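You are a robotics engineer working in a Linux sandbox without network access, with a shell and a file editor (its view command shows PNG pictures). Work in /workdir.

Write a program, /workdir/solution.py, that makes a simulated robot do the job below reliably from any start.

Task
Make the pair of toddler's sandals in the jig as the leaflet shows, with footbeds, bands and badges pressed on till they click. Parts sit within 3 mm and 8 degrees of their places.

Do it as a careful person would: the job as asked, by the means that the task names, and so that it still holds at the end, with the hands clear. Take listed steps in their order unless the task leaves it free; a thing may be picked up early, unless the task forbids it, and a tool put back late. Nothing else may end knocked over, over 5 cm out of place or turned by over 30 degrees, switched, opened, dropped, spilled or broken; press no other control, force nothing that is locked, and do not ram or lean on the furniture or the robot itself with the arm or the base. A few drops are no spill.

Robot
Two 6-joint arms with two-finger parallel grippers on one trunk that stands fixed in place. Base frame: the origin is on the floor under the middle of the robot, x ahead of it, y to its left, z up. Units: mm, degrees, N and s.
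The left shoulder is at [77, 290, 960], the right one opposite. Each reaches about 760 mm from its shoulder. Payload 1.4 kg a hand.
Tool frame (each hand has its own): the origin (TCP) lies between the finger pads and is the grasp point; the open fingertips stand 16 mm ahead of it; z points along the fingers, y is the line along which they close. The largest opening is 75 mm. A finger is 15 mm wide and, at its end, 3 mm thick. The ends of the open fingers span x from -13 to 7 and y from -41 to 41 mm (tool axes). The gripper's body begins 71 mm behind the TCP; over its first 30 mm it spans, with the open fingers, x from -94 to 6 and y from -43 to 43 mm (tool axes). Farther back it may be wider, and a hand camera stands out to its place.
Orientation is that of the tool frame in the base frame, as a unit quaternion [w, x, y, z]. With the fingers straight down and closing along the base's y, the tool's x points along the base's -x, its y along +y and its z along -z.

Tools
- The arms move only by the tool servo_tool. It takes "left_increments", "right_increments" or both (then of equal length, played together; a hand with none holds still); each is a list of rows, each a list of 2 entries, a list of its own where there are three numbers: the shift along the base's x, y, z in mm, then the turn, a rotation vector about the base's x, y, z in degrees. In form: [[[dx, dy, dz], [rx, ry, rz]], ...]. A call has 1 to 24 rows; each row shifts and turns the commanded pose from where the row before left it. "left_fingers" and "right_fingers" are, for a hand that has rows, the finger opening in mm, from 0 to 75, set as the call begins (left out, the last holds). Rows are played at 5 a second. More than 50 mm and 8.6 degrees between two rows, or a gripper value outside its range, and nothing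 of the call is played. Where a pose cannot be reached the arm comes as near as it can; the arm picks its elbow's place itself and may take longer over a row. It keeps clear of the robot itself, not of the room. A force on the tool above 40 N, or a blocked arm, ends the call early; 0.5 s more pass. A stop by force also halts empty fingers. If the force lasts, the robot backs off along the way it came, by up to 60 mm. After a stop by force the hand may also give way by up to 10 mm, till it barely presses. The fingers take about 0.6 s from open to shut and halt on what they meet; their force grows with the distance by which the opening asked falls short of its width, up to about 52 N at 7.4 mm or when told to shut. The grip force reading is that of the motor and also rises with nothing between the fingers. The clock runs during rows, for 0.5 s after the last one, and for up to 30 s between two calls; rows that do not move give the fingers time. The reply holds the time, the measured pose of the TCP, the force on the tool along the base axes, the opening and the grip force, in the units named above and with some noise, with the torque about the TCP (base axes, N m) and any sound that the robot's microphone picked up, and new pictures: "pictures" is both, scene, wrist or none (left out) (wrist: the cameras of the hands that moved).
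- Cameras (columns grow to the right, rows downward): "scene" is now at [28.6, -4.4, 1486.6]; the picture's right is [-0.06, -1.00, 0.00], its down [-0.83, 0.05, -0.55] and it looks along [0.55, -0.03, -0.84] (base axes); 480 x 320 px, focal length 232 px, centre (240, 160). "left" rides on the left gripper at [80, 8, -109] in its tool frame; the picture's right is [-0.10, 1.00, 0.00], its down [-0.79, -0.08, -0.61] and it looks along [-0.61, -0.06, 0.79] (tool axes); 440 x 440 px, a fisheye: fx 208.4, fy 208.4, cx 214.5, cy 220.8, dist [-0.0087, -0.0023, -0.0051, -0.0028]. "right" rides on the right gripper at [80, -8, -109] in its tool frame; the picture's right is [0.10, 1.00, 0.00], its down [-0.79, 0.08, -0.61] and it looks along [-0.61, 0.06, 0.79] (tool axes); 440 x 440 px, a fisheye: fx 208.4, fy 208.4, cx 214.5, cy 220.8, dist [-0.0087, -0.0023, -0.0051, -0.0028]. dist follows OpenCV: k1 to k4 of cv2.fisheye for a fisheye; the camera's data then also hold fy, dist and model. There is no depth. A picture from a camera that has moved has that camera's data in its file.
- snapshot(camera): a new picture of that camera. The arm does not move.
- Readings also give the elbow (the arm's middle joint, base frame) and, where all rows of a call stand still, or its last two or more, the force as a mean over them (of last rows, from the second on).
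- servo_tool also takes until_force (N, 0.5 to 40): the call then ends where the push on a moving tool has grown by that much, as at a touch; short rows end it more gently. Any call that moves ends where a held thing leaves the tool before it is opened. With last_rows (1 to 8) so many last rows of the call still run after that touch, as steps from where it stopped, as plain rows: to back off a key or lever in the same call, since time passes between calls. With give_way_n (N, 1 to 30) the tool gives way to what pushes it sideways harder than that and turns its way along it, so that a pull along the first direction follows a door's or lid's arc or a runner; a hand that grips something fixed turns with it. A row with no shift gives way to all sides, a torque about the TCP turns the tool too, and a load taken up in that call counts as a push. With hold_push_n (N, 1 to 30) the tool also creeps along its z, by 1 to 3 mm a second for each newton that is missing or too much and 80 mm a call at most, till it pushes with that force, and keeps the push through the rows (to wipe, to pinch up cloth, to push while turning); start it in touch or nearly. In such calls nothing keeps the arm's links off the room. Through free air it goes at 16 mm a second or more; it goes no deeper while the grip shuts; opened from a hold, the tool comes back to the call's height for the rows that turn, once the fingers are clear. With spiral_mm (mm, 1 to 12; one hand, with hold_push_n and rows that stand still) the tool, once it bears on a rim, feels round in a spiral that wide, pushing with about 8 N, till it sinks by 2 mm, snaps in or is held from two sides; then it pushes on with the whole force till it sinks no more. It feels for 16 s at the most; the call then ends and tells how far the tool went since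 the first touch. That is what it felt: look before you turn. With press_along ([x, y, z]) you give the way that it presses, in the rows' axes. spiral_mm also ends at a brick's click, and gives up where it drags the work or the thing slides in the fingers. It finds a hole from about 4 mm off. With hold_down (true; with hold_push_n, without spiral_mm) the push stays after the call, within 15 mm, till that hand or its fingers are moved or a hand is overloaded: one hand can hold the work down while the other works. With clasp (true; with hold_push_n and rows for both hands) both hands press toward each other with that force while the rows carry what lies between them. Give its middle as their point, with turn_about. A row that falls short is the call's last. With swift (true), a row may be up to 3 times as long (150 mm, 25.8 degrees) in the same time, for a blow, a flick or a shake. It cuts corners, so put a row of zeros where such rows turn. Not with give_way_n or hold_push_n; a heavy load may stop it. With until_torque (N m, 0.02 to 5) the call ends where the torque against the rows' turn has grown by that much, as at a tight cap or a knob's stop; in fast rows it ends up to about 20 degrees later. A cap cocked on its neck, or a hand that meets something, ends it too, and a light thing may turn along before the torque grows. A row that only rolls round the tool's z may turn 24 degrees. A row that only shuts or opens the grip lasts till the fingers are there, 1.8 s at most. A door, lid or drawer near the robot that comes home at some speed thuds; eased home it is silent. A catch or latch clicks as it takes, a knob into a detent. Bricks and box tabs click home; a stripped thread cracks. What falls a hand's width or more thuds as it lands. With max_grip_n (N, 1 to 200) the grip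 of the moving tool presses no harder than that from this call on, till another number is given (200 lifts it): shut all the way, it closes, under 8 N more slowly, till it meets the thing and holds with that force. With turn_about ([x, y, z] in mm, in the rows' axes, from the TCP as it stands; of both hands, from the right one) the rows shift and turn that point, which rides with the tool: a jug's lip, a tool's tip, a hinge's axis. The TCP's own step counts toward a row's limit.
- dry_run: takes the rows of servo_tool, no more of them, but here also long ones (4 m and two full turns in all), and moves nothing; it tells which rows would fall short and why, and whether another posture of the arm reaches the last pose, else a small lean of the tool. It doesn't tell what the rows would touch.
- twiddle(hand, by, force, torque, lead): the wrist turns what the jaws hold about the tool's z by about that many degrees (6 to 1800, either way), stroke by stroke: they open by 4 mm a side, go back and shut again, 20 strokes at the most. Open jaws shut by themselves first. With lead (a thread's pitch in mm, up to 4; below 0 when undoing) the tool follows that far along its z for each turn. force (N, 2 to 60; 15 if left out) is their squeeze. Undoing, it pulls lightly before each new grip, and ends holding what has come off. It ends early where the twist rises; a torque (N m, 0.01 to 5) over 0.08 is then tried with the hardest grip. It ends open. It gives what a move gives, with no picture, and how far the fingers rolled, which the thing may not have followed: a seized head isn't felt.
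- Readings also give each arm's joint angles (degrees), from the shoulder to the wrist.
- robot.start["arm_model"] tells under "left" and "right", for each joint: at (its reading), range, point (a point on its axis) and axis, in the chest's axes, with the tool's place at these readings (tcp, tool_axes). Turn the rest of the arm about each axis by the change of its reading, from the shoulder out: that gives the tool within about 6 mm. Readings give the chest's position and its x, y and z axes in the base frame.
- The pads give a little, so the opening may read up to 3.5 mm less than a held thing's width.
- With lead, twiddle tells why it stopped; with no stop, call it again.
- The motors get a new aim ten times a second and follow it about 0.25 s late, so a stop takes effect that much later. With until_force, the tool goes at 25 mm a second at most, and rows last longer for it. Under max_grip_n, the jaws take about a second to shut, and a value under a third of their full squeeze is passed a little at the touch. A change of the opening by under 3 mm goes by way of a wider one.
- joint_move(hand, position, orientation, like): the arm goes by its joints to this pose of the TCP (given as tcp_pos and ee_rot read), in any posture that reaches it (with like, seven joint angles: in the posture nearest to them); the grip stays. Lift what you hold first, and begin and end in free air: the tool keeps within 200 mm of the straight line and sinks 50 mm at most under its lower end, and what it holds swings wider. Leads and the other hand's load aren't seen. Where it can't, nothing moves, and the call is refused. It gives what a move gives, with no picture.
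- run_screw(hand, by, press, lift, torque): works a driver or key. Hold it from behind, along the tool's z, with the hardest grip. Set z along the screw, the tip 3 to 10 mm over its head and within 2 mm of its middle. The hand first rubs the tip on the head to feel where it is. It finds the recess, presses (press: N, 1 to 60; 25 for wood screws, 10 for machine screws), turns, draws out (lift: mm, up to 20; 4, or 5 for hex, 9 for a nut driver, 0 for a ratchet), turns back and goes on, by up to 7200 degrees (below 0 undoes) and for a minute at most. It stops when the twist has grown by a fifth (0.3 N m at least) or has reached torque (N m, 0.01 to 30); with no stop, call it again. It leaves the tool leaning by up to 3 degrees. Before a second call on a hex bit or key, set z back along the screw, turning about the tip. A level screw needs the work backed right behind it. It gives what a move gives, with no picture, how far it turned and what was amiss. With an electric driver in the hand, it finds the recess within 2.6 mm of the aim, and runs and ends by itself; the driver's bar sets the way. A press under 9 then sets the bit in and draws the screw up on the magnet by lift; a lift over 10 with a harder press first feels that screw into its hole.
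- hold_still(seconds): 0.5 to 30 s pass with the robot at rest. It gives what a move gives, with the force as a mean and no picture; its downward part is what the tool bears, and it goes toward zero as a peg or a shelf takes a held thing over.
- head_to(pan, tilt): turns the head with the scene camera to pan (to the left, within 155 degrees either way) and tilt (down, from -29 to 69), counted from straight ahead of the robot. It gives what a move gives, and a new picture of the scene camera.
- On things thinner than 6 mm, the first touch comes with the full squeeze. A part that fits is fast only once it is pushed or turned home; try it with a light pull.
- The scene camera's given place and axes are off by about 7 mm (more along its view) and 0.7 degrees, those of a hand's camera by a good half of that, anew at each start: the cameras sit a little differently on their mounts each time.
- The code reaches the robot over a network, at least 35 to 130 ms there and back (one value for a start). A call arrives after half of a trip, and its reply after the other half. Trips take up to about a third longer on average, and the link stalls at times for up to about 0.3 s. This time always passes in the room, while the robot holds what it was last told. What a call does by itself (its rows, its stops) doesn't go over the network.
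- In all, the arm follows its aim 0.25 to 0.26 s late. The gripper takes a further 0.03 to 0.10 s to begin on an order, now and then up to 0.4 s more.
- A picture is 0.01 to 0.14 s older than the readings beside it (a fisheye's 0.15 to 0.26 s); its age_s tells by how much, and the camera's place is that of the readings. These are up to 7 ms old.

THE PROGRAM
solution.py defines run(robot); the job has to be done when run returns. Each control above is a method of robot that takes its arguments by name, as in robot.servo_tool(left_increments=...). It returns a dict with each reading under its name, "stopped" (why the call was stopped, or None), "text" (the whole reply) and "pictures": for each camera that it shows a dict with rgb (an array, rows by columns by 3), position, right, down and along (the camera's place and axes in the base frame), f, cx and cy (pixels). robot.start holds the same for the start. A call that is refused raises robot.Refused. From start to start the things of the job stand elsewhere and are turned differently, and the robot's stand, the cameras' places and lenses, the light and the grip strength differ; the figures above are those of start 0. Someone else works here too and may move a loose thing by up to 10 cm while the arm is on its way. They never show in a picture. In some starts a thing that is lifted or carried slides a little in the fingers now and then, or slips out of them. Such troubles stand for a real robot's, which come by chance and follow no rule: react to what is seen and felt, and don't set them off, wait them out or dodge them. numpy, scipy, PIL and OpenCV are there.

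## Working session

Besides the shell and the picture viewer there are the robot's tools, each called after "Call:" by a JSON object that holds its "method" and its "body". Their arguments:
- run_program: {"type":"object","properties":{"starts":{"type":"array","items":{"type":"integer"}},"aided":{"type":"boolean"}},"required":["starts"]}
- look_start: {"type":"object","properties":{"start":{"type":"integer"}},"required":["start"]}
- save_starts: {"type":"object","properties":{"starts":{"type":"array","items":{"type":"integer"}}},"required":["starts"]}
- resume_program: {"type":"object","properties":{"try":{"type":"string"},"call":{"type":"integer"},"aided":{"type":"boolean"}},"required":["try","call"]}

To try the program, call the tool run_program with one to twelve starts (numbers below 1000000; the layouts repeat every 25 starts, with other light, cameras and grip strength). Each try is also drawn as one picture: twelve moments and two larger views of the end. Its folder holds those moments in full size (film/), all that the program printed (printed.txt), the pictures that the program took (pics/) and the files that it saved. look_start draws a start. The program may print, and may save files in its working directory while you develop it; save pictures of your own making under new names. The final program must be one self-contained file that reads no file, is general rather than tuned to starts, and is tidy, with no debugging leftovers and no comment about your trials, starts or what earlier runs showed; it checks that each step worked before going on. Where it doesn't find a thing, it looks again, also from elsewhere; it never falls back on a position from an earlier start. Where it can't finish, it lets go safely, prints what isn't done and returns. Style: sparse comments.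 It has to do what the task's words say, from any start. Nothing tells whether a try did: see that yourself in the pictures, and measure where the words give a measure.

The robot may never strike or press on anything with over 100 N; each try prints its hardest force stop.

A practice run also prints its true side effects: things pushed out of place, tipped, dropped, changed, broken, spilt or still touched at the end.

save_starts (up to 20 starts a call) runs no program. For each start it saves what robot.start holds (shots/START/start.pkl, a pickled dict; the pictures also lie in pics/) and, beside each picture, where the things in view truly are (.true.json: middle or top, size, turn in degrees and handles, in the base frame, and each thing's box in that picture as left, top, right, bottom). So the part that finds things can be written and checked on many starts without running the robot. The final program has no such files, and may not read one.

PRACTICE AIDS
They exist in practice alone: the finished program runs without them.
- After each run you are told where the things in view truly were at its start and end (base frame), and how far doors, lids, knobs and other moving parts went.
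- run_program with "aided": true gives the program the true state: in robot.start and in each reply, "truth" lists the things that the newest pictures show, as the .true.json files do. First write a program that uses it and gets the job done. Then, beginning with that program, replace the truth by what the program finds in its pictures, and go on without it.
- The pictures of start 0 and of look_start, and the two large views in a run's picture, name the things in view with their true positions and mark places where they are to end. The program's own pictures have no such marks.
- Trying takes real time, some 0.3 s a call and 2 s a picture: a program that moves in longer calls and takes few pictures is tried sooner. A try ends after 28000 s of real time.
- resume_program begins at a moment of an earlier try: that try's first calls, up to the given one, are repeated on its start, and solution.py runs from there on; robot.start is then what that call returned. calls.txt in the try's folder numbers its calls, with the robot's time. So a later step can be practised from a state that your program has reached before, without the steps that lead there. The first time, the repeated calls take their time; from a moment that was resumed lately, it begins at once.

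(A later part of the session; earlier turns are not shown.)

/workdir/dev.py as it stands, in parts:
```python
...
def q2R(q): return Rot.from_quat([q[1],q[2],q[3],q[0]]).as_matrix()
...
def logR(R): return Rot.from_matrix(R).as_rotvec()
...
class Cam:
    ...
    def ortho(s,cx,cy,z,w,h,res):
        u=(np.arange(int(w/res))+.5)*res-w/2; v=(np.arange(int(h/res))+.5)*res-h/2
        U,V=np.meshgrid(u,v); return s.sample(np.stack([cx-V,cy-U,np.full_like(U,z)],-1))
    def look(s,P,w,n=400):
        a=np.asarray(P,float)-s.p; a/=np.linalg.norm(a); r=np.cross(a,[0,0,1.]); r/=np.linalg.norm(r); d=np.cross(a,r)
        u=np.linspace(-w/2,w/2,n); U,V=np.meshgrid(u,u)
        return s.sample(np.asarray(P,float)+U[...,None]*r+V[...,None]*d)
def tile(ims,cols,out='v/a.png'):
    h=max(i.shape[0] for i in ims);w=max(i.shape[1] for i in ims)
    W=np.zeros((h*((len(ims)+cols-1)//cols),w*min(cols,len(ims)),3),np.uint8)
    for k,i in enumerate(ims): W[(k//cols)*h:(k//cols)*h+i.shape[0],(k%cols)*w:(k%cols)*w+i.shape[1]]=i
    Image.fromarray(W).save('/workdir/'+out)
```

```bash
cd /workdir; cat > kin.py <<'E'
import numpy as np
from scipy.spatial.transform import Rotation as Rot
def Rx(a): c,s=np.cos(a),np.sin(a); return np.array([[1,0,0],[0,c,-s],[0,s,c]])
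def Ry(a): c,s=np.cos(a),np.sin(a); return np.array([[c,0,s],[0,1,0],[-s,0,c]])
def Rz(a): c,s=np.cos(a),np.sin(a); return np.array([[c,-s,0],[s,c,0],[0,0,1]])
D=np.diag([-1.,1,-1])
LIM=np.radians([[-148,173],[-88,118],[2,175],[-88,88],[2,178],[-118,118]])
def qof(o,h): return np.radians(np.array(o[h+'_joint angles'])[[0,1,3,4,5,6]])
def fk(q,s,full=False):
    # s=+1 left, -1 right
    p=np.array([60.,300*s,960]);P=[p];A=[np.array([0,0,-s*1.])]
    R=Rz(-s*q[0]);p=p+R@[20,0,0];P.append(p);A.append(R[:,1])
    R=R@Ry(q[1]);p=p+R@[0,0,264];P.append(p);A.append(R[:,1])
    R=R@Ry(q[2]-np.pi/2);p=p+R@[245,0,60];P.append(p);A.append(R[:,1])
    R=R@Ry(q[3]-np.pi/2);p=p+R@[0,0,-74];P.append(p);A.append(s*R[:,0])
    R=R@Rx(s*(q[4]-np.pi/2));P.append(p);A.append(s*R[:,2])
    R=R@Rz(s*q[5]);p=p+R@[-44,0,-206.3]
    return (R@D,p,np.array(P),np.array(A)) if full else (R@D,p)
def ik(R,p,s):
    w=p-206.3*R[:,2]-44*R[:,0]-[60,300*s,960]
    az=np.arctan2(w[1],w[0]);M=Rz(-az)@R@D
    roll=np.arcsin(np.clip(-M[1,2],-1,1));pit=np.arctan2(M[0,2],M[2,2]);tw=np.arctan2(M[1,0],M[1,1])
    r=np.hypot(w[0],w[1])-20+74*np.sin(pit);z=w[2]+74*np.cos(pit)
    d=np.hypot(r,z);l=np.hypot(245,60)
    c=(d*d-264**2-l*l)/(2*264*l)
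    if abs(c)>1:return None,d
    b=np.arccos(c);q2=np.arctan2(r,z)-np.arctan2(l*np.sin(b),264+l*np.cos(b));q3=b+np.arctan2(60,245)
    return np.array([-s*az,q2,q3,pit-q2-q3+np.pi,s*roll+np.pi/2,s*tw]),d
def ok(R,p,s,m=4,dmax=508):
    q,d=ik(R,np.array(p,float),s)
    return q is not None and d<dmax and np.all(q>LIM[:,0]+np.radians(m)) and np.all(q<LIM[:,1]-np.radians(m))
def toolR(yaw,lean,side=0): return Rz(np.radians(yaw))@Ry(-np.radians(lean))@Rx(np.radians(side))@D
E
cat > t2.py <<'E'
from dev import *
from kin import *
np.set_printoptions(precision=2,suppress=True,linewidth=160)
for o in pickle.load(open('runs/004_start2/log.pkl','rb'))[1::4]:
  for h,s in (('left',1),('right',-1)):
    q=qof(o,h);R,p=fk(q,s);print(p-o[h+'_tcp_pos'],np.degrees(logR(R@q2R(o[h+'_ee_rot']).T)),np.degrees(ik(R,p,s)[0]-q))
for yaw in (0,30,60,90,110):
  for lean in (0,10,20,30,40,50):
    R=Ry(-np.radians(lean))@Rz(np.radians(yaw))@D
    rs=[r for r in range(100,820,2) if ok(R,[60+r,300,750],1)]
    print(yaw,lean,rs[0],rs[-1],end=' | ')
  print()
E
python3 t2.py
cat > rob.py <<'E'
from dev import *
from kin import *
LOG=[]
class H:
    def __init__(s,robot,n):
        s.r=robot;s.n=n;s.s=1 if n=='left' else -1;s.p=np.array(robot.start[n+'_tcp_pos']);s.R=q2R(robot.start[n+'_ee_rot']);s.o=robot.start
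    def go(s,p,R=None,pic='wrist',w=None,step=35,tag='',**k):
        if R is None:R=s.R
        p=np.array(p,float)
        if not ok(R,p,s.s,2,512): print('skip',tag,p);return None
        d=p-s.p; v=Rot.from_matrix(R@s.R.T).as_rotvec(degrees=True)
        n=int(max(1,np.ceil(np.linalg.norm(d)/step),np.ceil(np.linalg.norm(v)/7)))
        rows=[[list(d/n),list(v/n)]]*n+[[[0,0,0],[0,0,0]]]*2
        if w is not None:k[s.n+'_fingers']=w
        while rows:
            a={s.n+'_increments':rows[:24]}; rows=rows[24:]
            if pic and not rows:a['pictures']=pic
            o=s.r.servo_tool(**a,**k)
            if o['stopped']:break
        s.p=p;s.R=R;s.o=o
        e=Rot.from_matrix(q2R(o[s.n+'_ee_rot'])@R.T).as_rotvec(degrees=True);ep=np.array(o[s.n+'_tcp_pos'])-p
        if o['stopped'] or np.linalg.norm(ep)>7 or k: print(s.n,tag,p.round(),'err',ep.round(1),e.round(1),o['stopped'],o[s.n+'_force'],o[s.n+'_width'],o[s.n+'_gripper_force'])
        o['hand']=s.n;o['cmd']=(p,R);o['tag']=tag;LOG.append(o)
        return o
    def cam(s,c,R,**k):
        return s.go(np.array(c)-R@np.array([80,8*s.s,-109]),R,**k)
E
cat > solution.py <<'E'
import sys; sys.path.insert(0,'/workdir')
from rob import *
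def run(robot):
    L=H(robot,'left');Rr=H(robot,'right')
    rng=np.random.default_rng(0)
    Rr.go([200,-420,1000],toolR(0,0),pic=None)
    for A,B in ((L,Rr),(Rr,L)):
        s=A.s
        c=np.array([450,50,830.]);R=toolR(0,15)
        A.go(c+[-40,0,80],R,pic=None);A.go(c,R,tag='h')
        for ax in range(3):
            for d in (15,3,0,-3,-15,-3,0):
                A.go(c+np.eye(3)[ax]*d,R,tag='h')
        for d in (10,0,-10,0): A.go(c,toolR(d,15),tag='h')
        n=0
        while n<26:
            p=np.array([rng.uniform(330,560),50+s*rng.uniform(-90,260),rng.uniform(830,930)])
            R=toolR(rng.uniform(-70,70)-s*(p[1]-50)*s/5,rng.uniform(-10,30),rng.uniform(-20,20))
            if all(ok(Rot.from_rotvec(t*logR(R@A.R.T)).as_matrix()@A.R,A.p+t*(p-A.p),s) for t in np.linspace(0.1,1,10)):
                A.go(p,R,tag='r');n+=1
        A.go([350,300*s,920],toolR(0,0),pic=None)
        A.go([200,420*s,1000],toolR(0,0),pic='scene')
    pickle.dump(LOG,open('log.pkl','wb'))
E
```

```text
[ 36.32   0.06 -16.57] [-0.03 -0.05  0.07] [-0. -0.  0. -0.  0. -0.]
[ -0.3   -0.4  -39.91] [-0.05  0.02  0.03] [ 0. -0.  0. -0.  0.  0.]
[ 36.16   0.76 -17.56] [0.08 0.01 0.08] [-0.  0. -0. -0. -0. -0.]
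[ -0.2   -0.2  -40.33] [0.09 0.05 0.03] [-0.  0.  0. -0.  0. -0.]
[  0.68   0.28 -40.02] [ 0.07 -0.1   0.12] [ 0.  0. -0.  0.  0.  0.]
[ -0.3   -0.2  -40.33] [0.09 0.05 0.03] [-0.  0.  0. -0.  0. -0.]
[ -0.11  -0.02 -40.31] [-0.01  0.1   0.06] [-0.  0. -0. -0.  0. -0.]
[  0.08  -0.44 -39.96] [ 0.04 -0.04  0.03] [ 0.  0. -0.  0.  0. -0.]
[  0.07  -0.4  -39.94] [-0.07  0.02  0.03] [ 0. -0. -0.  0.  0.  0.]
[  0.08  -0.44 -39.96] [ 0.04 -0.04  0.03] [ 0.  0. -0.  0.  0. -0.]
0 0 100 478 | 0 10 100 526 | 0 20 152 576 | 0 30 210 626 | 0 40 264 672 | 0 50 310 714 | 
30 0 100 484 | 30 10 102 532 | 30 20 156 582 | 30 30 214 632 | 30 40 268 676 | 30 50 312 716 | 
60 0 100 498 | 60 10 116 548 | 60 20 172 598 | 60 30 228 644 | 60 40 280 688 | 60 50 318 726 | 
90 0 100 520 | 90 10 138 570 | 90 20 196 618 | 90 30 250 664 | 90 40 296 706 | 90 50 100 740 | 
110 0 102 536 | 110 10 156 584 | 110 20 214 634 | 110 30 266 678 | 110 40 310 718 | 110 50 112 748 | 
```

Call:
{"method": "run_program", "body": {"starts": [2]}}

```text
start 2: the program ran to its end; ended at 217 s after 106 calls; force stops 0; side effects: none; picture: runs/005_start2/film.png
truly, at the start (base frame, mm): left sandal sole middle [468.0, 232.0, 752.0], turned -85.0 degrees; heel cushion middle [548.0, 502.0, 748.0], turned -72.0 degrees; squeaker middle [260.0, 288.0, 748.0], turned -100.0 degrees; light module middle [433.0, 500.0, 748.0], turned -66.0 degrees; right sandal sole middle [502.0, -167.0, 752.0], turned 64.0 degrees; heel cushion middle [248.0, -322.0, 748.0], turned 178.0 degrees; squeaker middle [265.0, -123.0, 748.0], turned 127.0 degrees; light module middle [288.0, -74.0, 748.0], turned -94.0 degrees; left sandal footbed middle [443.0, 390.0, 747.0], turned -106.0 degrees;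 orange low sandal band middle [315.0, 497.0, 763.0], turned -176.0 degrees; teal high sandal band middle [244.0, 342.0, 769.0], turned -11.0 degrees; yellow star badge middle [265.0, 19.0, 759.0], turned -90.0 degrees; right sandal footbed middle [527.0, -328.0, 747.0], turned 113.0 degrees; teal low sandal band middle [282.0, 205.0, 763.0], turned 15.0 degrees; orange high sandal band middle [267.0, -387.0, 769.0], turned -153.0 degrees; purple flower badge middle [265.0, 80.0, 759.0], turned -90.0 degrees
truly, at the end (base frame, mm): left sandal sole middle [468.0, 232.0, 752.0], turned -85.0 degrees; heel cushion middle [548.0, 502.0, 748.0], turned -72.0 degrees; squeaker middle [260.0, 288.0, 748.0], turned -100.0 degrees; light module middle [433.0, 500.0, 748.0], turned -66.0 degrees; right sandal sole middle [502.0, -167.0, 752.0], turned 64.0 degrees; heel cushion middle [248.0, -322.0, 748.0], turned 178.0 degrees; squeaker middle [265.0, -123.0, 748.0], turned 127.0 degrees; light module middle [288.0, -74.0, 748.0], turned -94.0 degrees; left sandal footbed middle [443.0, 390.0, 747.0], turned -106.0 degrees; orange low sandal band middle [315.0, 497.0, 763.0], turned -176.0 degrees; teal high sandal band middle [244.0, 342.0, 769.0], turned -11.0 degrees; yellow star badge middle [265.0, 19.0, 759.0], turned -90.0 degrees; right sandal footbed middle [527.0, -328.0, 747.0], turned 113.0 degrees; teal low sandal band middle [282.0, 205.0, 763.0], turned 15.0 degrees; orange high sandal band middle [267.0, -387.0, 769.0], turned -153.0 degrees; purple flower badge middle [265.0, 80.0, 759.0], turned -90.0 degrees
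 -0.3] 75.0 0.1
left r [399. 108. 833.] err [-26.1  52.7  13.5] [3.4 2.1 0.8] None [-0.1, -0.7, 0.2] 75.0 0.1
left r [488.  96. 844.] err [-26.4  53.4  13.3] [-1.4  4.  -0.8] None [-2.9, 1.2, 0.2] 75.0 0.0
left r [442. 271. 923.] err [-27.2  52.2  12.2] [ 3.9  1.7 -0.3] None [-2.9, -0.4, -0.4] 75.0 0.1
left r [349. 251. 909.] err [-25.5  56.4  12.5] [ 4.6  0.4 -1.3] None [-2.3, -0.8, -1.4] 75.0 0.1
left r [407.  13. 875.] err [-28.8  54.1  11.8] [-3.   2.9 -3. ] None [-4.1, 2.7, 0.3] 75.0 0.1
left r [376. 290. 867.] err [-25.1  54.1  10.2] [ 4.5 -0.8  1.4] None [1.6, 0.3, 0.0] 75.0 0.1
left r [431. 294. 880.] err [-24.7  51.7  12.2] [3.2 2.2 1.1] None [-3.3, -0.3, -1.0] 75.0 0.0
left r [543. 299. 831.] err [-24.   52.7  13.1] [-0.7  4.1  1. ] None [-0.2, -0.5, 1.2] 75.0 0.2
left r [364. 300. 919.] err [-25.4  55.2  11.2] [ 0.9  4.5 -0.3] None [1.1, 0.9, 0.1] 75.0 0.2
left r [514. 283. 857.] err [-27.9  52.   11.7] [2.3 3.4 1.5] None [-3.2, 0.8, 0.7] 75.0 0.0
left r [409. 111. 927.] err [-23.2  52.7  11.1] [ 0.6  4.1 -0.8] None [2.0, -0.8, 1.0] 75.0 0.1
left r [516. 156. 859.] err [-24.8  50.5  13.3] [2.3 3.9 0.5] None [0.0, -0.6, 0.4] 75.0 0.1
left r [551.  89. 885.] err [-23.4  53.6  12.3] [ 0.3  4.  -1. ] None [-4.0, 0.9, -0.8] 75.0 0.0
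left r [423. 278. 834.] err [-27.7  50.6  10.3] [-0.3  4.6  1.3] None [2.7, 0.2, 0.5] 75.0 0.0
left r [332.  88. 838.] err [-21.7  52.6  13.1] [-1.   4.   0.5] None [-1.4, 0.2, 1.3] 75.0 0.0
left r [442. 302. 908.] err [-26.1  55.   11.3] [4.5 1.3 1.7] None [0.4, 1.0, -0.6] 75.0 0.1
left r [533. 139. 864.] err [-22.   54.   10.8] [-2.9  3.  -1.4] None [-2.4, -0.3, -0.8] 75.0 0.1
left r [532. 244. 897.] err [-22.1  53.3  10.3] [-2.3  4.2  1. ] None [-0.4, 0.3, -1.3] 75.0 0.0
left r [528.  47. 844.] err [-23.5  55.   12.4] [-1.   4.3 -1.1] None [-4.0, 2.2, 0.4] 75.0 0.0
left r [421. 279. 886.] err [-23.5  52.9  11.4] [2.4 3.6 0.3] None [3.3, 0.2, 0.4] 75.0 0.0
left r [463. 171. 926.] err [-23.6  52.5  12. ] [4.9 1.  1.1] None [2.5, -0.9, -0.2] 75.0 0.0
left r [371.  96. 836.] err [-24.5  54.1  10.2] [-1.2  4.4 -0.9] None [3.4, -1.1, -0.6] 75.0 0.1
left r [531. 125. 921.] err [-25.2  49.4  10. ] [-1.1  4.6 -0.8] None [-3.2, 0.8, -0.3] 75.0 0.0
left r [347. -15. 917.] err [ 8.1 78.8 13.3] [-1.   1.2 -2.6] None [3.8, -2.0, 0.3] 75.0 0.1
left  [350. 300. 920.] err [ 5.3 72.2 11.9] [-0.6  1.9 -1.8] None [-3.2, -0.6, 0.0] 75.0 0.1
skip  [ 200.  420. 1000.]
skip h [465.  50. 830.]
skip h [450.  65. 830.]
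skip  [ 200. -420. 1000.]
```

```bash
cd /workdir; sed -i 's/206\.3/166.3/g' kin.py; python3 t2.py | tail -8; cat > solution.py <<'E'
import sys; sys.path.insert(0,'/workdir')
from rob import *
def path_ok(A,p,R):
    return all(ok(rv(t*logR(R@A.R.T))@A.R,A.p+t*(p-A.p),A.s) for t in np.linspace(0.1,1,10))
def run(robot):
    L=H(robot,'left');Rr=H(robot,'right')
    rng=np.random.default_rng(0)
    Rr.go([230,-420,960],toolR(0,0),pic=None)
    parts={1:[(468,232,765),(443,390,754),(433,500,756),(315,497,785),(244,342,797),(260,288,756),(265,80,767),(548,502,756)],-1:[(502,-167,765),(527,-328,754),(265,19,767),(267,-387,797)]}
    for A,B in ((L,Rr),(Rr,L)):
        s=A.s
        c=np.array([430,50+s*30,830.]);R=toolR(-20*s,20)
        A.go(c+[-40,0,80],R,pic=None);A.go(c,R,tag='h')
        for ax in range(3):
            for d in (15,3,0,-3,-15,-3,0):
                A.go(c+np.eye(3)[ax]*d,R,tag='h')
        for d in (10,0,-10,0): A.go(c,toolR(-20*s+d,20),tag='h')
        n=0
        while n<26:
            p=np.array([rng.uniform(330,560),50+s*rng.uniform(-90,260),rng.uniform(830,930)])
            R=toolR(rng.uniform(-70,70)-s*(p[1]-50)*s/5,rng.uniform(-10,30),rng.uniform(-20,20))
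            if path_ok(A,p,R):
                A.go(p,R,tag='r');n+=1
        for P in parts[s]:
            az=np.degrees(np.arctan2(P[1]-300*s,P[0]-60))
            for yaw in (-80,0,80):
                for lean in (0,10,20,30):
                    R=Rz(np.radians(az))@Ry(-np.radians(lean))@Rz(np.radians(yaw))@D
                    p=np.array(P)+[0,0,38]-R[:,0]*15
                    up=np.r_[p[:2],870]
                    if ok(R,p,s) and ok(R,up,s):
                        if yaw==-80 or np.linalg.norm(A.p-p)>60:
                            A.go(np.r_[A.p[:2],870],pic=None);A.go(up,R,pic=None)
                        A.go(p,R,tag='p');break
        A.go(np.r_[A.p[:2],870],pic=None)
        A.go([350,300*s,920],toolR(0,0),pic=None)
        A.go([230,420*s,960],toolR(0,0),pic='scene')
    pickle.dump(LOG,open('log.pkl','wb'))
E
```

```text
[ 0.13 -0.23  0.04] [ 0.04 -0.04  0.03] [-0.  0.  0. -0.  0. -0.]
[0.08 0.04 0.06] [-0.07  0.02  0.03] [ 0. -0. -0.  0.  0.  0.]
[ 0.13 -0.23  0.04] [ 0.04 -0.04  0.03] [-0.  0.  0. -0.  0. -0.]
0 0 100 482 | 0 10 116 524 | 0 20 160 566 | 0 30 204 608 | 0 40 244 648 | 0 50 276 682 | 
30 0 100 488 | 30 10 120 530 | 30 20 164 572 | 30 30 208 614 | 30 40 248 652 | 30 50 278 686 | 
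60 0 100 502 | 60 10 132 544 | 60 20 176 586 | 60 30 218 626 | 60 40 256 664 | 60 50 282 694 | 
90 0 110 524 | 90 10 154 566 | 90 20 196 608 | 90 30 236 646 | 90 40 268 680 | 90 50 300 706 | 
110 0 126 540 | 110 10 170 582 | 110 20 212 622 | 110 30 250 658 | 110 40 278 690 | 110 50 322 714 | 
```

Call:
{"method": "run_program", "body": {"starts": [2], "aided": true}}

```text
start 2: the program ran to its end; ended at 370 s after 177 calls; force stops 2, the hardest at 47 N; side effects: none; picture: runs/006_start2/film.png
truly, at the start (base frame, mm): left sandal sole middle [468.0, 232.0, 752.0], turned -85.0 degrees; heel cushion middle [548.0, 502.0, 748.0], turned -72.0 degrees; squeaker middle [260.0, 288.0, 748.0], turned -100.0 degrees; light module middle [433.0, 500.0, 748.0], turned -66.0 degrees; right sandal sole middle [502.0, -167.0, 752.0], turned 64.0 degrees; heel cushion middle [248.0, -322.0, 748.0], turned 178.0 degrees; squeaker middle [265.0, -123.0, 748.0], turned 127.0 degrees; light module middle [288.0, -74.0, 748.0], turned -94.0 degrees; left sandal footbed middle [443.0, 390.0, 747.0], turned -106.0 degrees; orange low sandal band middle [315.0, 497.0, 763.0], turned -176.0 degrees; teal high sandal band middle [244.0, 342.0, 769.0], turned -11.0 degrees; yellow star badge middle [265.0, 19.0, 759.0], turned -90.0 degrees; right sandal footbed middle [527.0, -328.0, 747.0], turned 113.0 degrees; teal low sandal band middle [282.0, 205.0, 763.0], turned 15.0 degrees; orange high sandal band middle [267.0, -387.0, 769.0], turned -153.0 degrees; purple flower badge middle [265.0, 80.0, 759.0], turned -90.0 degrees
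truly, at the end (base frame, mm): left sandal sole middle [468.0, 232.0, 752.0], turned -85.0 degrees; heel cushion middle [548.0, 502.0, 748.0], turned -72.0 degrees; squeaker middle [260.0, 288.0, 748.0], turned -100.0 degrees; light module middle [433.0, 500.0, 748.0], turned -66.0 degrees; right sandal sole middle [502.0, -167.0, 752.0], turned 64.0 degrees; heel cushion middle [248.0, -322.0, 748.0], turned 178.0 degrees; squeaker middle [265.0, -123.0, 748.0], turned 127.0 degrees; light module middle [288.0, -74.0, 748.0], turned -94.0 degrees; left sandal footbed middle [443.0, 390.0, 747.0], turned -106.0 degrees; orange low sandal band middle [238.0, 487.0, 754.0], turned 158.0 degrees; teal high sandal band middle [230.0, 331.0, 769.0], turned -42.0 degrees; yellow star badge middle [265.0, 19.0, 759.0], turned -90.0 degrees; right sandal footbed middle [527.0, -328.0, 747.0], turned 113.0 degrees; teal low sandal band middle [282.0, 205.0, 763.0], turned 15.0 degrees; orange high sandal band middle [267.0, -387.0, 769.0], turned -153.0 degrees; purple flower badge middle [265.0, 80.0, 759.0], turned -90.0 degrees
ose is now the measured one [0.8, 0.2, -1.3] 75.0 0.1
left p [561. 507. 799.] err [-170.7  -15.8    7.4] [-44.7   2.6 131.5] None [2.3, -2.1, -1.0] 75.0 0.0
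left p [545. 517. 794.] err [-155.1  -25.1   12.1] [-21.8  -2.1  54.6] None [4.7, -0.7, -1.2] 75.0 0.1
left  [545. 517. 870.] err [-161.5  -29.3  -38.9] [-22.2  -0.4  55.2] stopped in row 3 (left hand): the arm was blocked; the commanded pose is now the measured one [-0.9, -2.1, 0.4] 75.0 0.0
left  [350. 300. 920.] err [-159.7  -28.3  -40.6] [ 5.6 12.1 58.6] None [2.2, 0.4, -0.2] 75.0 0.0
left  [230. 420. 960.] err [ -62.3 -128.2  -72.4] [ 5.8 11.9 58.6] None [0.6, -0.3, 0.0] 75.0 0.1
right p [ 509. -180.  803.] err [ 2.3 -1.1  6.7] [-0.5  0.3  0.2] None [-0.2, -1.3, 2.1] 75.0 0.0
right  [ 529. -343.  870.] err [-24.  149.5   1.7] [-1.000e-01  1.000e-01 -1.406e+02] None [3.5, 1.8, -1.1] 75.0 0.0
right p [ 529. -343.  792.] err [-23.  151.    4.6] [ 5.000e-01  1.000e-01 -1.406e+02] None [0.2, -0.1, 1.8] 75.0 0.0
right p [ 542. -329.  795.] err [-36.3 137.5   1.4] [-12.3   5.1 139.1] None [-1.2, -0.1, 1.2] 75.0 0.0
right p [ 530. -313.  792.] err [-25.5 123.2   3.1] [-0.2 -0.1 59.7] None [-1.9, -0.9, 1.1] 75.0 0.1
right  [ 530. -313.  870.] err [-26.5 123.2   1.3] [-0.2 -0.1 59.8] None [2.0, 1.2, -0.9] 75.0 0.1
right  [279.  13. 870.] err [ -6.8 108.4   3.2] [ 0.6 -0.6 65.8] None [-2.5, -4.6, -1.1] 75.0 0.0
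right p [279.  13. 805.] err [-10.6 102.8   1.3] [-0.1  0.5 65.8] None [1.8, 3.6, 0.7] 75.0 0.1
right p [273.  32. 805.] err [-10.2 103.5   3.3] [-0.1 -0.1 63.4] None [-0.8, -0.8, 0.3] 75.0 0.1
right p [254.  29. 805.] err [  8.9 105.8   3.1] [ -0.   -0.1 -16.6] None [-0.1, -1.7, 0.7] 75.0 0.0
right  [254.  29. 870.] err [  8.5 103.8   3.6] [ -0.1  -0.1 -16.6] None [-2.0, -4.7, -0.2] 75.0 0.0
right  [ 264. -402.  870.] err [  1.9 342.4   2.4] [ -0.   -0.4 -82.9] None [1.5, 2.8, 0.2] 75.0 0.0
right p [ 264. -402.  835.] err [  2.3 342.5   5.7] [  0.2  -0.3 -83. ] None [-0.8, 0.0, 1.8] 75.0 0.1
right p [ 281. -393.  835.] err [-15.5 333.9   5.1] [   0.3   -0.2 -162.8] None [-0.3, -1.5, 0.9] 75.0 0.1
right p [ 275. -374.  835.] err [-10.3 316.    5.2] [ -0.3  -0.  117.3] None [0.2, -1.0, 0.6] 75.0 0.1
right  [ 275. -374.  870.] err [-11.4 316.1   1.5] [ -0.4  -0.2 117.5] None [0.4, -1.3, -1.7] 75.0 0.0
right  [ 350. -300.  920.] err [ -8.1 316.4   4.3] [ -0.6   0.  118.2] None [-3.2, -2.5, -0.6] 75.0 0.1
right  [ 230. -420.  960.] err [ -8.1 320.5   2.6] [ -0.4   0.4 117.9] None [2.2, 2.3, 1.1] 75.0 0.2
```

```bash
cd /workdir; head -c 1500 runs/006_start2/printed.txt; cat > t3.py <<'E'
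from dev import *
L=pickle.load(open('runs/006_start2/log.pkl','rb'))
seen=set()
for o in L:
    for l in o['text'].split('\n'):
        k=l.split(':')[0]
        if k not in seen: seen.add(k); 
        else: continue
        if not l.startswith(('left_','right_')):print(l[:400])
P=[o for o in L if o['tag']=='p']
ims=[cv2.resize(o['pictures'][o['hand']]['rgb'][::-1,::-1][150:400,95:345],None,fx=1.5,fy=1.5,interpolation=cv2.INTER_CUBIC) for o in P]
print(len(P))
tile(ims[:15],5)
E
python3 t3.py
```

```text
left r [467.  78. 869.] err [ 7.  -2.8 -0.6] [-0.7 -0.9 -0. ] None [-4.4, 2.9, -0.6] 75.0 0.1
left r [532. 244. 897.] err [ 2.4 -3.8 -6. ] [-0.3  0.8  0.6] None [4.7, -1.3, 1.4] 75.0 0.0
left p [428. 514. 794.] err [ 14.6 -19.6  -3.2] [ -0.7   0.5 -25.1] stopped in row 11 (left hand): the arm was blocked; the commanded pose is now the measured one [-2.3, -5.6, -0.5] 75.0 0.0
left  [428. 514. 870.] err [  5.9 -25.5 -62.6] [ -2.6   2.6 -25.1] stopped in row 3 (left hand): the arm was blocked; the commanded pose is now the measured one [4.3, -0.2, 0.0] 75.0 0.0
left  [326. 487. 870.] err [  8.3 -22.6 -62.9] [  2.8  -0.4 -24.6] None [1.0, 0.1, -1.0] 75.0 0.1
left p [326. 487. 823.] err [  8.9 -21.5 -62.2] [  2.9  -0.5 -24.7] None [-0.1, 0.7, 1.6] 75.0 0.1
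left p [327. 506. 823.] err [ 10.1 -21.7 -61.7] [  1.6   2.1 -25.4] None [-2.6, -0.4, 1.4] 75.0 0.0
left p [308. 510. 823.] err [ 10.1 -29.6 -62.4] [ -3.    2.  -26.4] None [6.0, -5.3, -1.4] 75.0 0.0
left  [308. 510. 870.] err [ -3.9 -39.3 -85.7] [ -5.9   4.3 -25.9] stopped in row 3 (left hand): the arm was blocked; the commanded pose is now the measured one [-0.8, -1.1, 0.6] 75.0 0.1
left  [250. 328. 870.] err [ 32.   79.8 -87.9] [  -0.8   -7.8 -136.6] None [0.8, 0.6, -2.0] 75.0 0.1
left p [250. 328. 835.] err [ 34.   81.  -71.8] [  -0.7   -8.  -136.9] stopped in row 3 (left hand): the force on the tool passed its limit at 40 N (the readings are from after the stop); the commanded pose is now the measured one [1.2, 0.1, 3.3] 75time_s: 3.4
right joints allow a turn about the tool's z of: [160.0, -90.0]
chest position: [-0.0, 0.1, 960.0]
chest axes: [[1.0, 0.0, 0.0], [0.0, 1.0, 0.0], [0.0, 0.0, 1.0]]
head pan, tilt: [2.1, 62.8]
left joints allow a turn about the tool's z of: [130.0, -100.0]
the left forearm leant on something, up to 24 N
stops so far: 1
stopped in row 11 (left hand): the arm was blocked; the commanded pose is now the measured one
the left forearm leant on something, up to 16 N
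stopped in row 3 (left hand): the arm was blocked; the commanded pose is now the measured one
the left forearm leant on something, up to 15 N
the left forearm leant on something, up to 18 N
left hand out of reach, approached as far as the arm can: row 1 (row 1: joint 6 at its end (1 is at the shoulder); short by 8.0 mm and 6.0 degrees)
stopped in row 4 (left hand): the force on the tool passed its limit at 47 N (the readings are from after the stop); the commanded pose is now the measured one
the left forearm leant on something, up to 58 N
stopped in row 6 (left hand): the arm was blocked (forearm on something outside); the commanded pose is now the measured one
the left forearm leant on something, up to 17 N
the left forearm leant on something, up to 29 N
the left forearm leant on something, up to 12 N
the left forearm leant on something, up to 13 N
right hand out of reach, approached as far as the arm can: row 1 (row 1: joint 6 at its end (1 is at the shoulder); short by 8.0 mm and 7.0 degrees)
36
```

View /workdir/v/a.png

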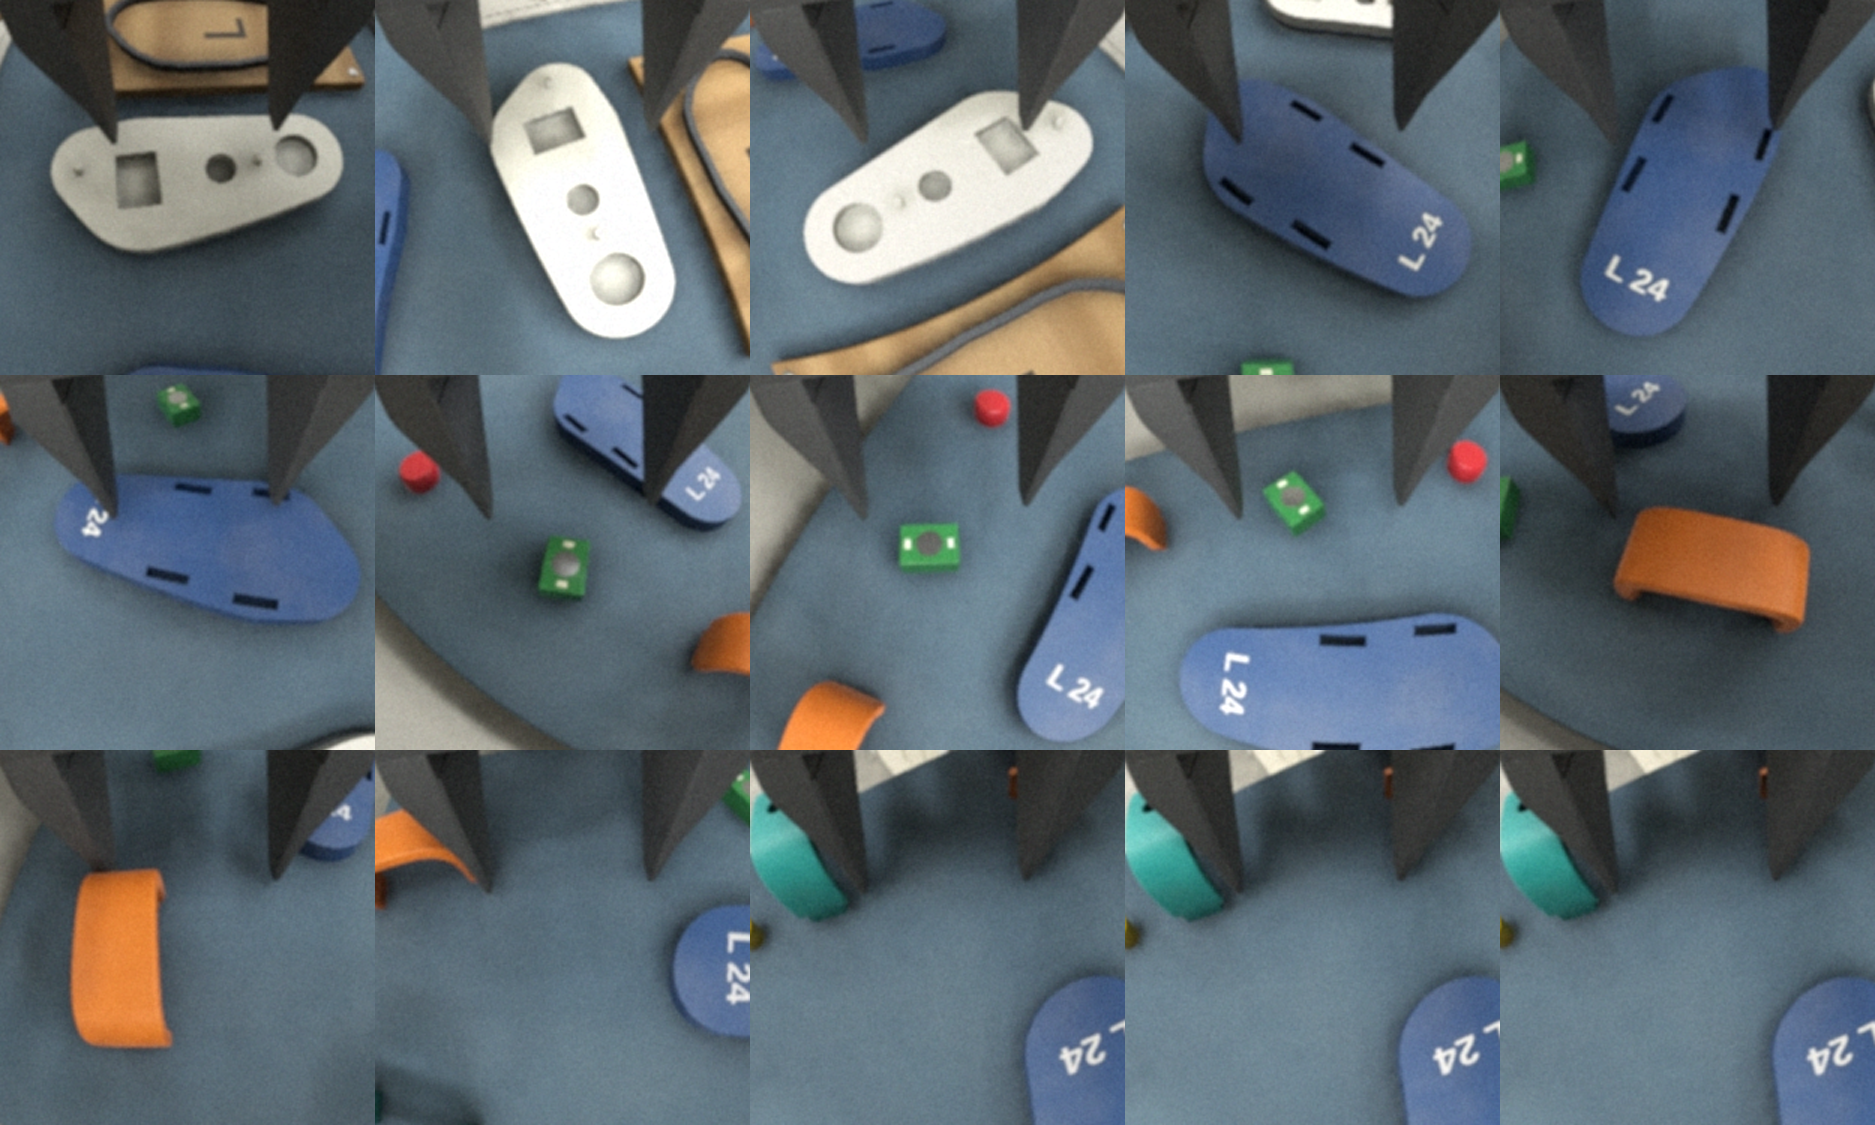

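```bash
cd /workdir; cat > t3.py <<'E'
from dev import *
L=pickle.load(open('runs/006_start2/log.pkl','rb'))
P=[o for o in L if o['tag']=='r']
ims=[]
for i in (0,1,2,3,4,5,6,7,8,9,10,11):
    o=P[i]; c=Cam(o['pictures'][o['hand']]); ims.append(c.ortho(440,50,755,330,330,0.9))
tile(ims,4)
o=[o for o in L if o['tag']=='h'][0];c=Cam(o['pictures']['left'])
tile([c.look([400,80,755],200,700),c.ortho(440,50,755,300,300,300/700)],2,'v/b.png')
E
python3 t3.py
```

```text
(no output)
```

View /workdir/v/a.png

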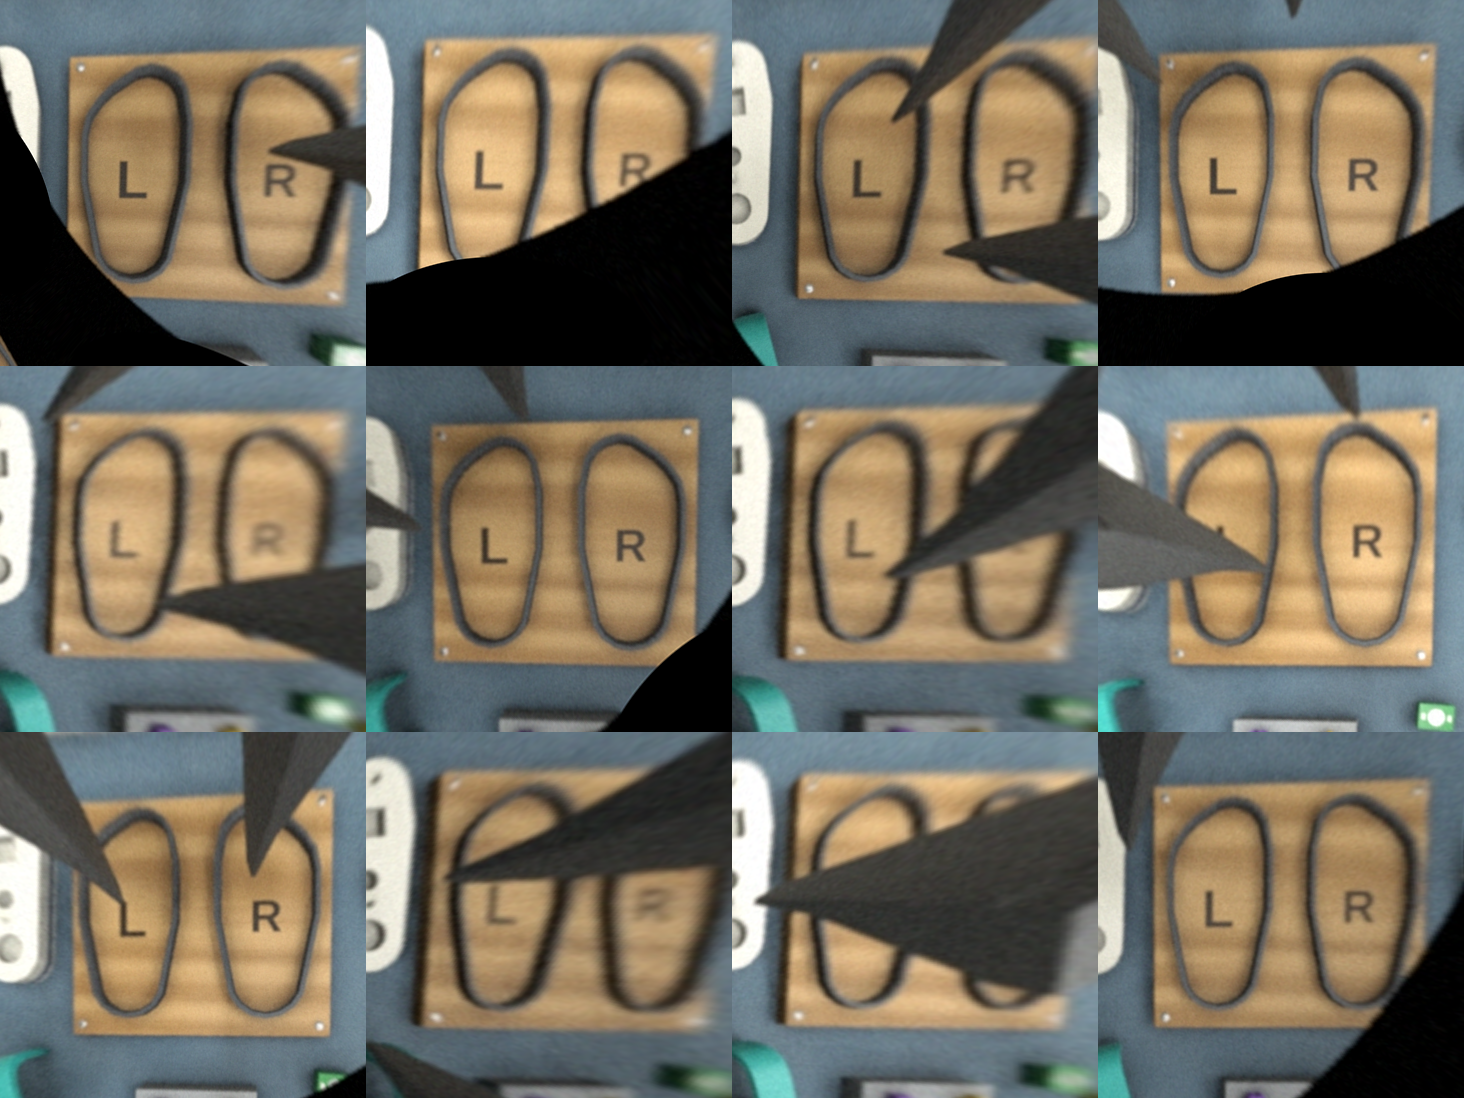

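View /workdir/v/b.png

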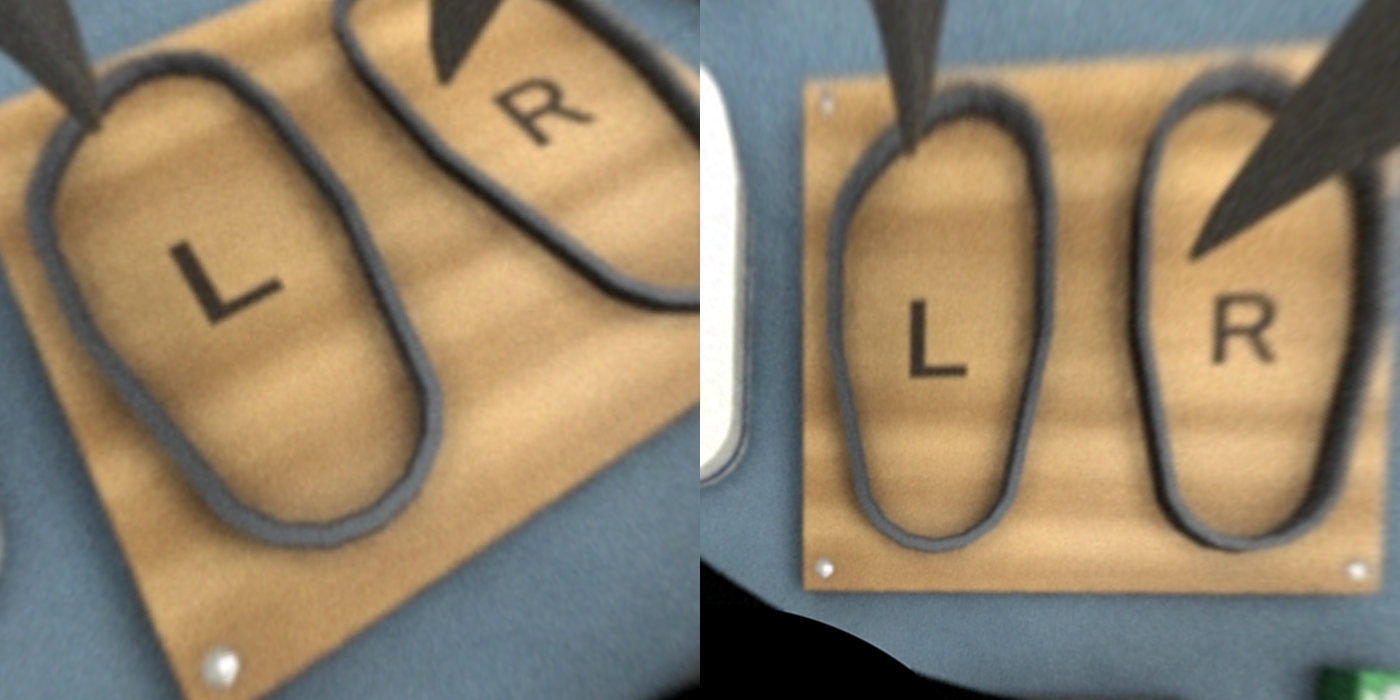

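```bash
cd /workdir; cat > t3.py <<'E'
from dev import *
L=pickle.load(open('runs/006_start2/log.pkl','rb'))
ims=[]
for h in ('left','right'):
    A=np.array([o['pictures'][h]['rgb'] for o in L if o['hand']==h and o['tag'] in('r','p')]).astype(float)
    m=np.median(A,0); 
    ims.append(cv2.resize((255*(m/255)**0.7).astype(np.uint8),None,fx=2,fy=2,interpolation=cv2.INTER_CUBIC))
    np.save(f'med_{h}.npy',m)
tile(ims,2)
ims=[]
for s in range(12):
    S=pickle.load(open(f'shots/{s}/start.pkl','rb'))
    im=cv2.resize(S['pictures']['left']['rgb'][170:350,80:370],None,fx=1.5,fy=1.5,interpolation=cv2.INTER_CUBIC)
    cv2.line(im,(0,40),(500,40),(255,255,0));cv2.line(im,(120,0),(120,300),(255,255,0));cv2.line(im,(282,0),(282,300),(255,255,0))
    ims.append(im)
tile(ims,4,'v/b.png')
E
python3 t3.py
```

```text
(no output)
```

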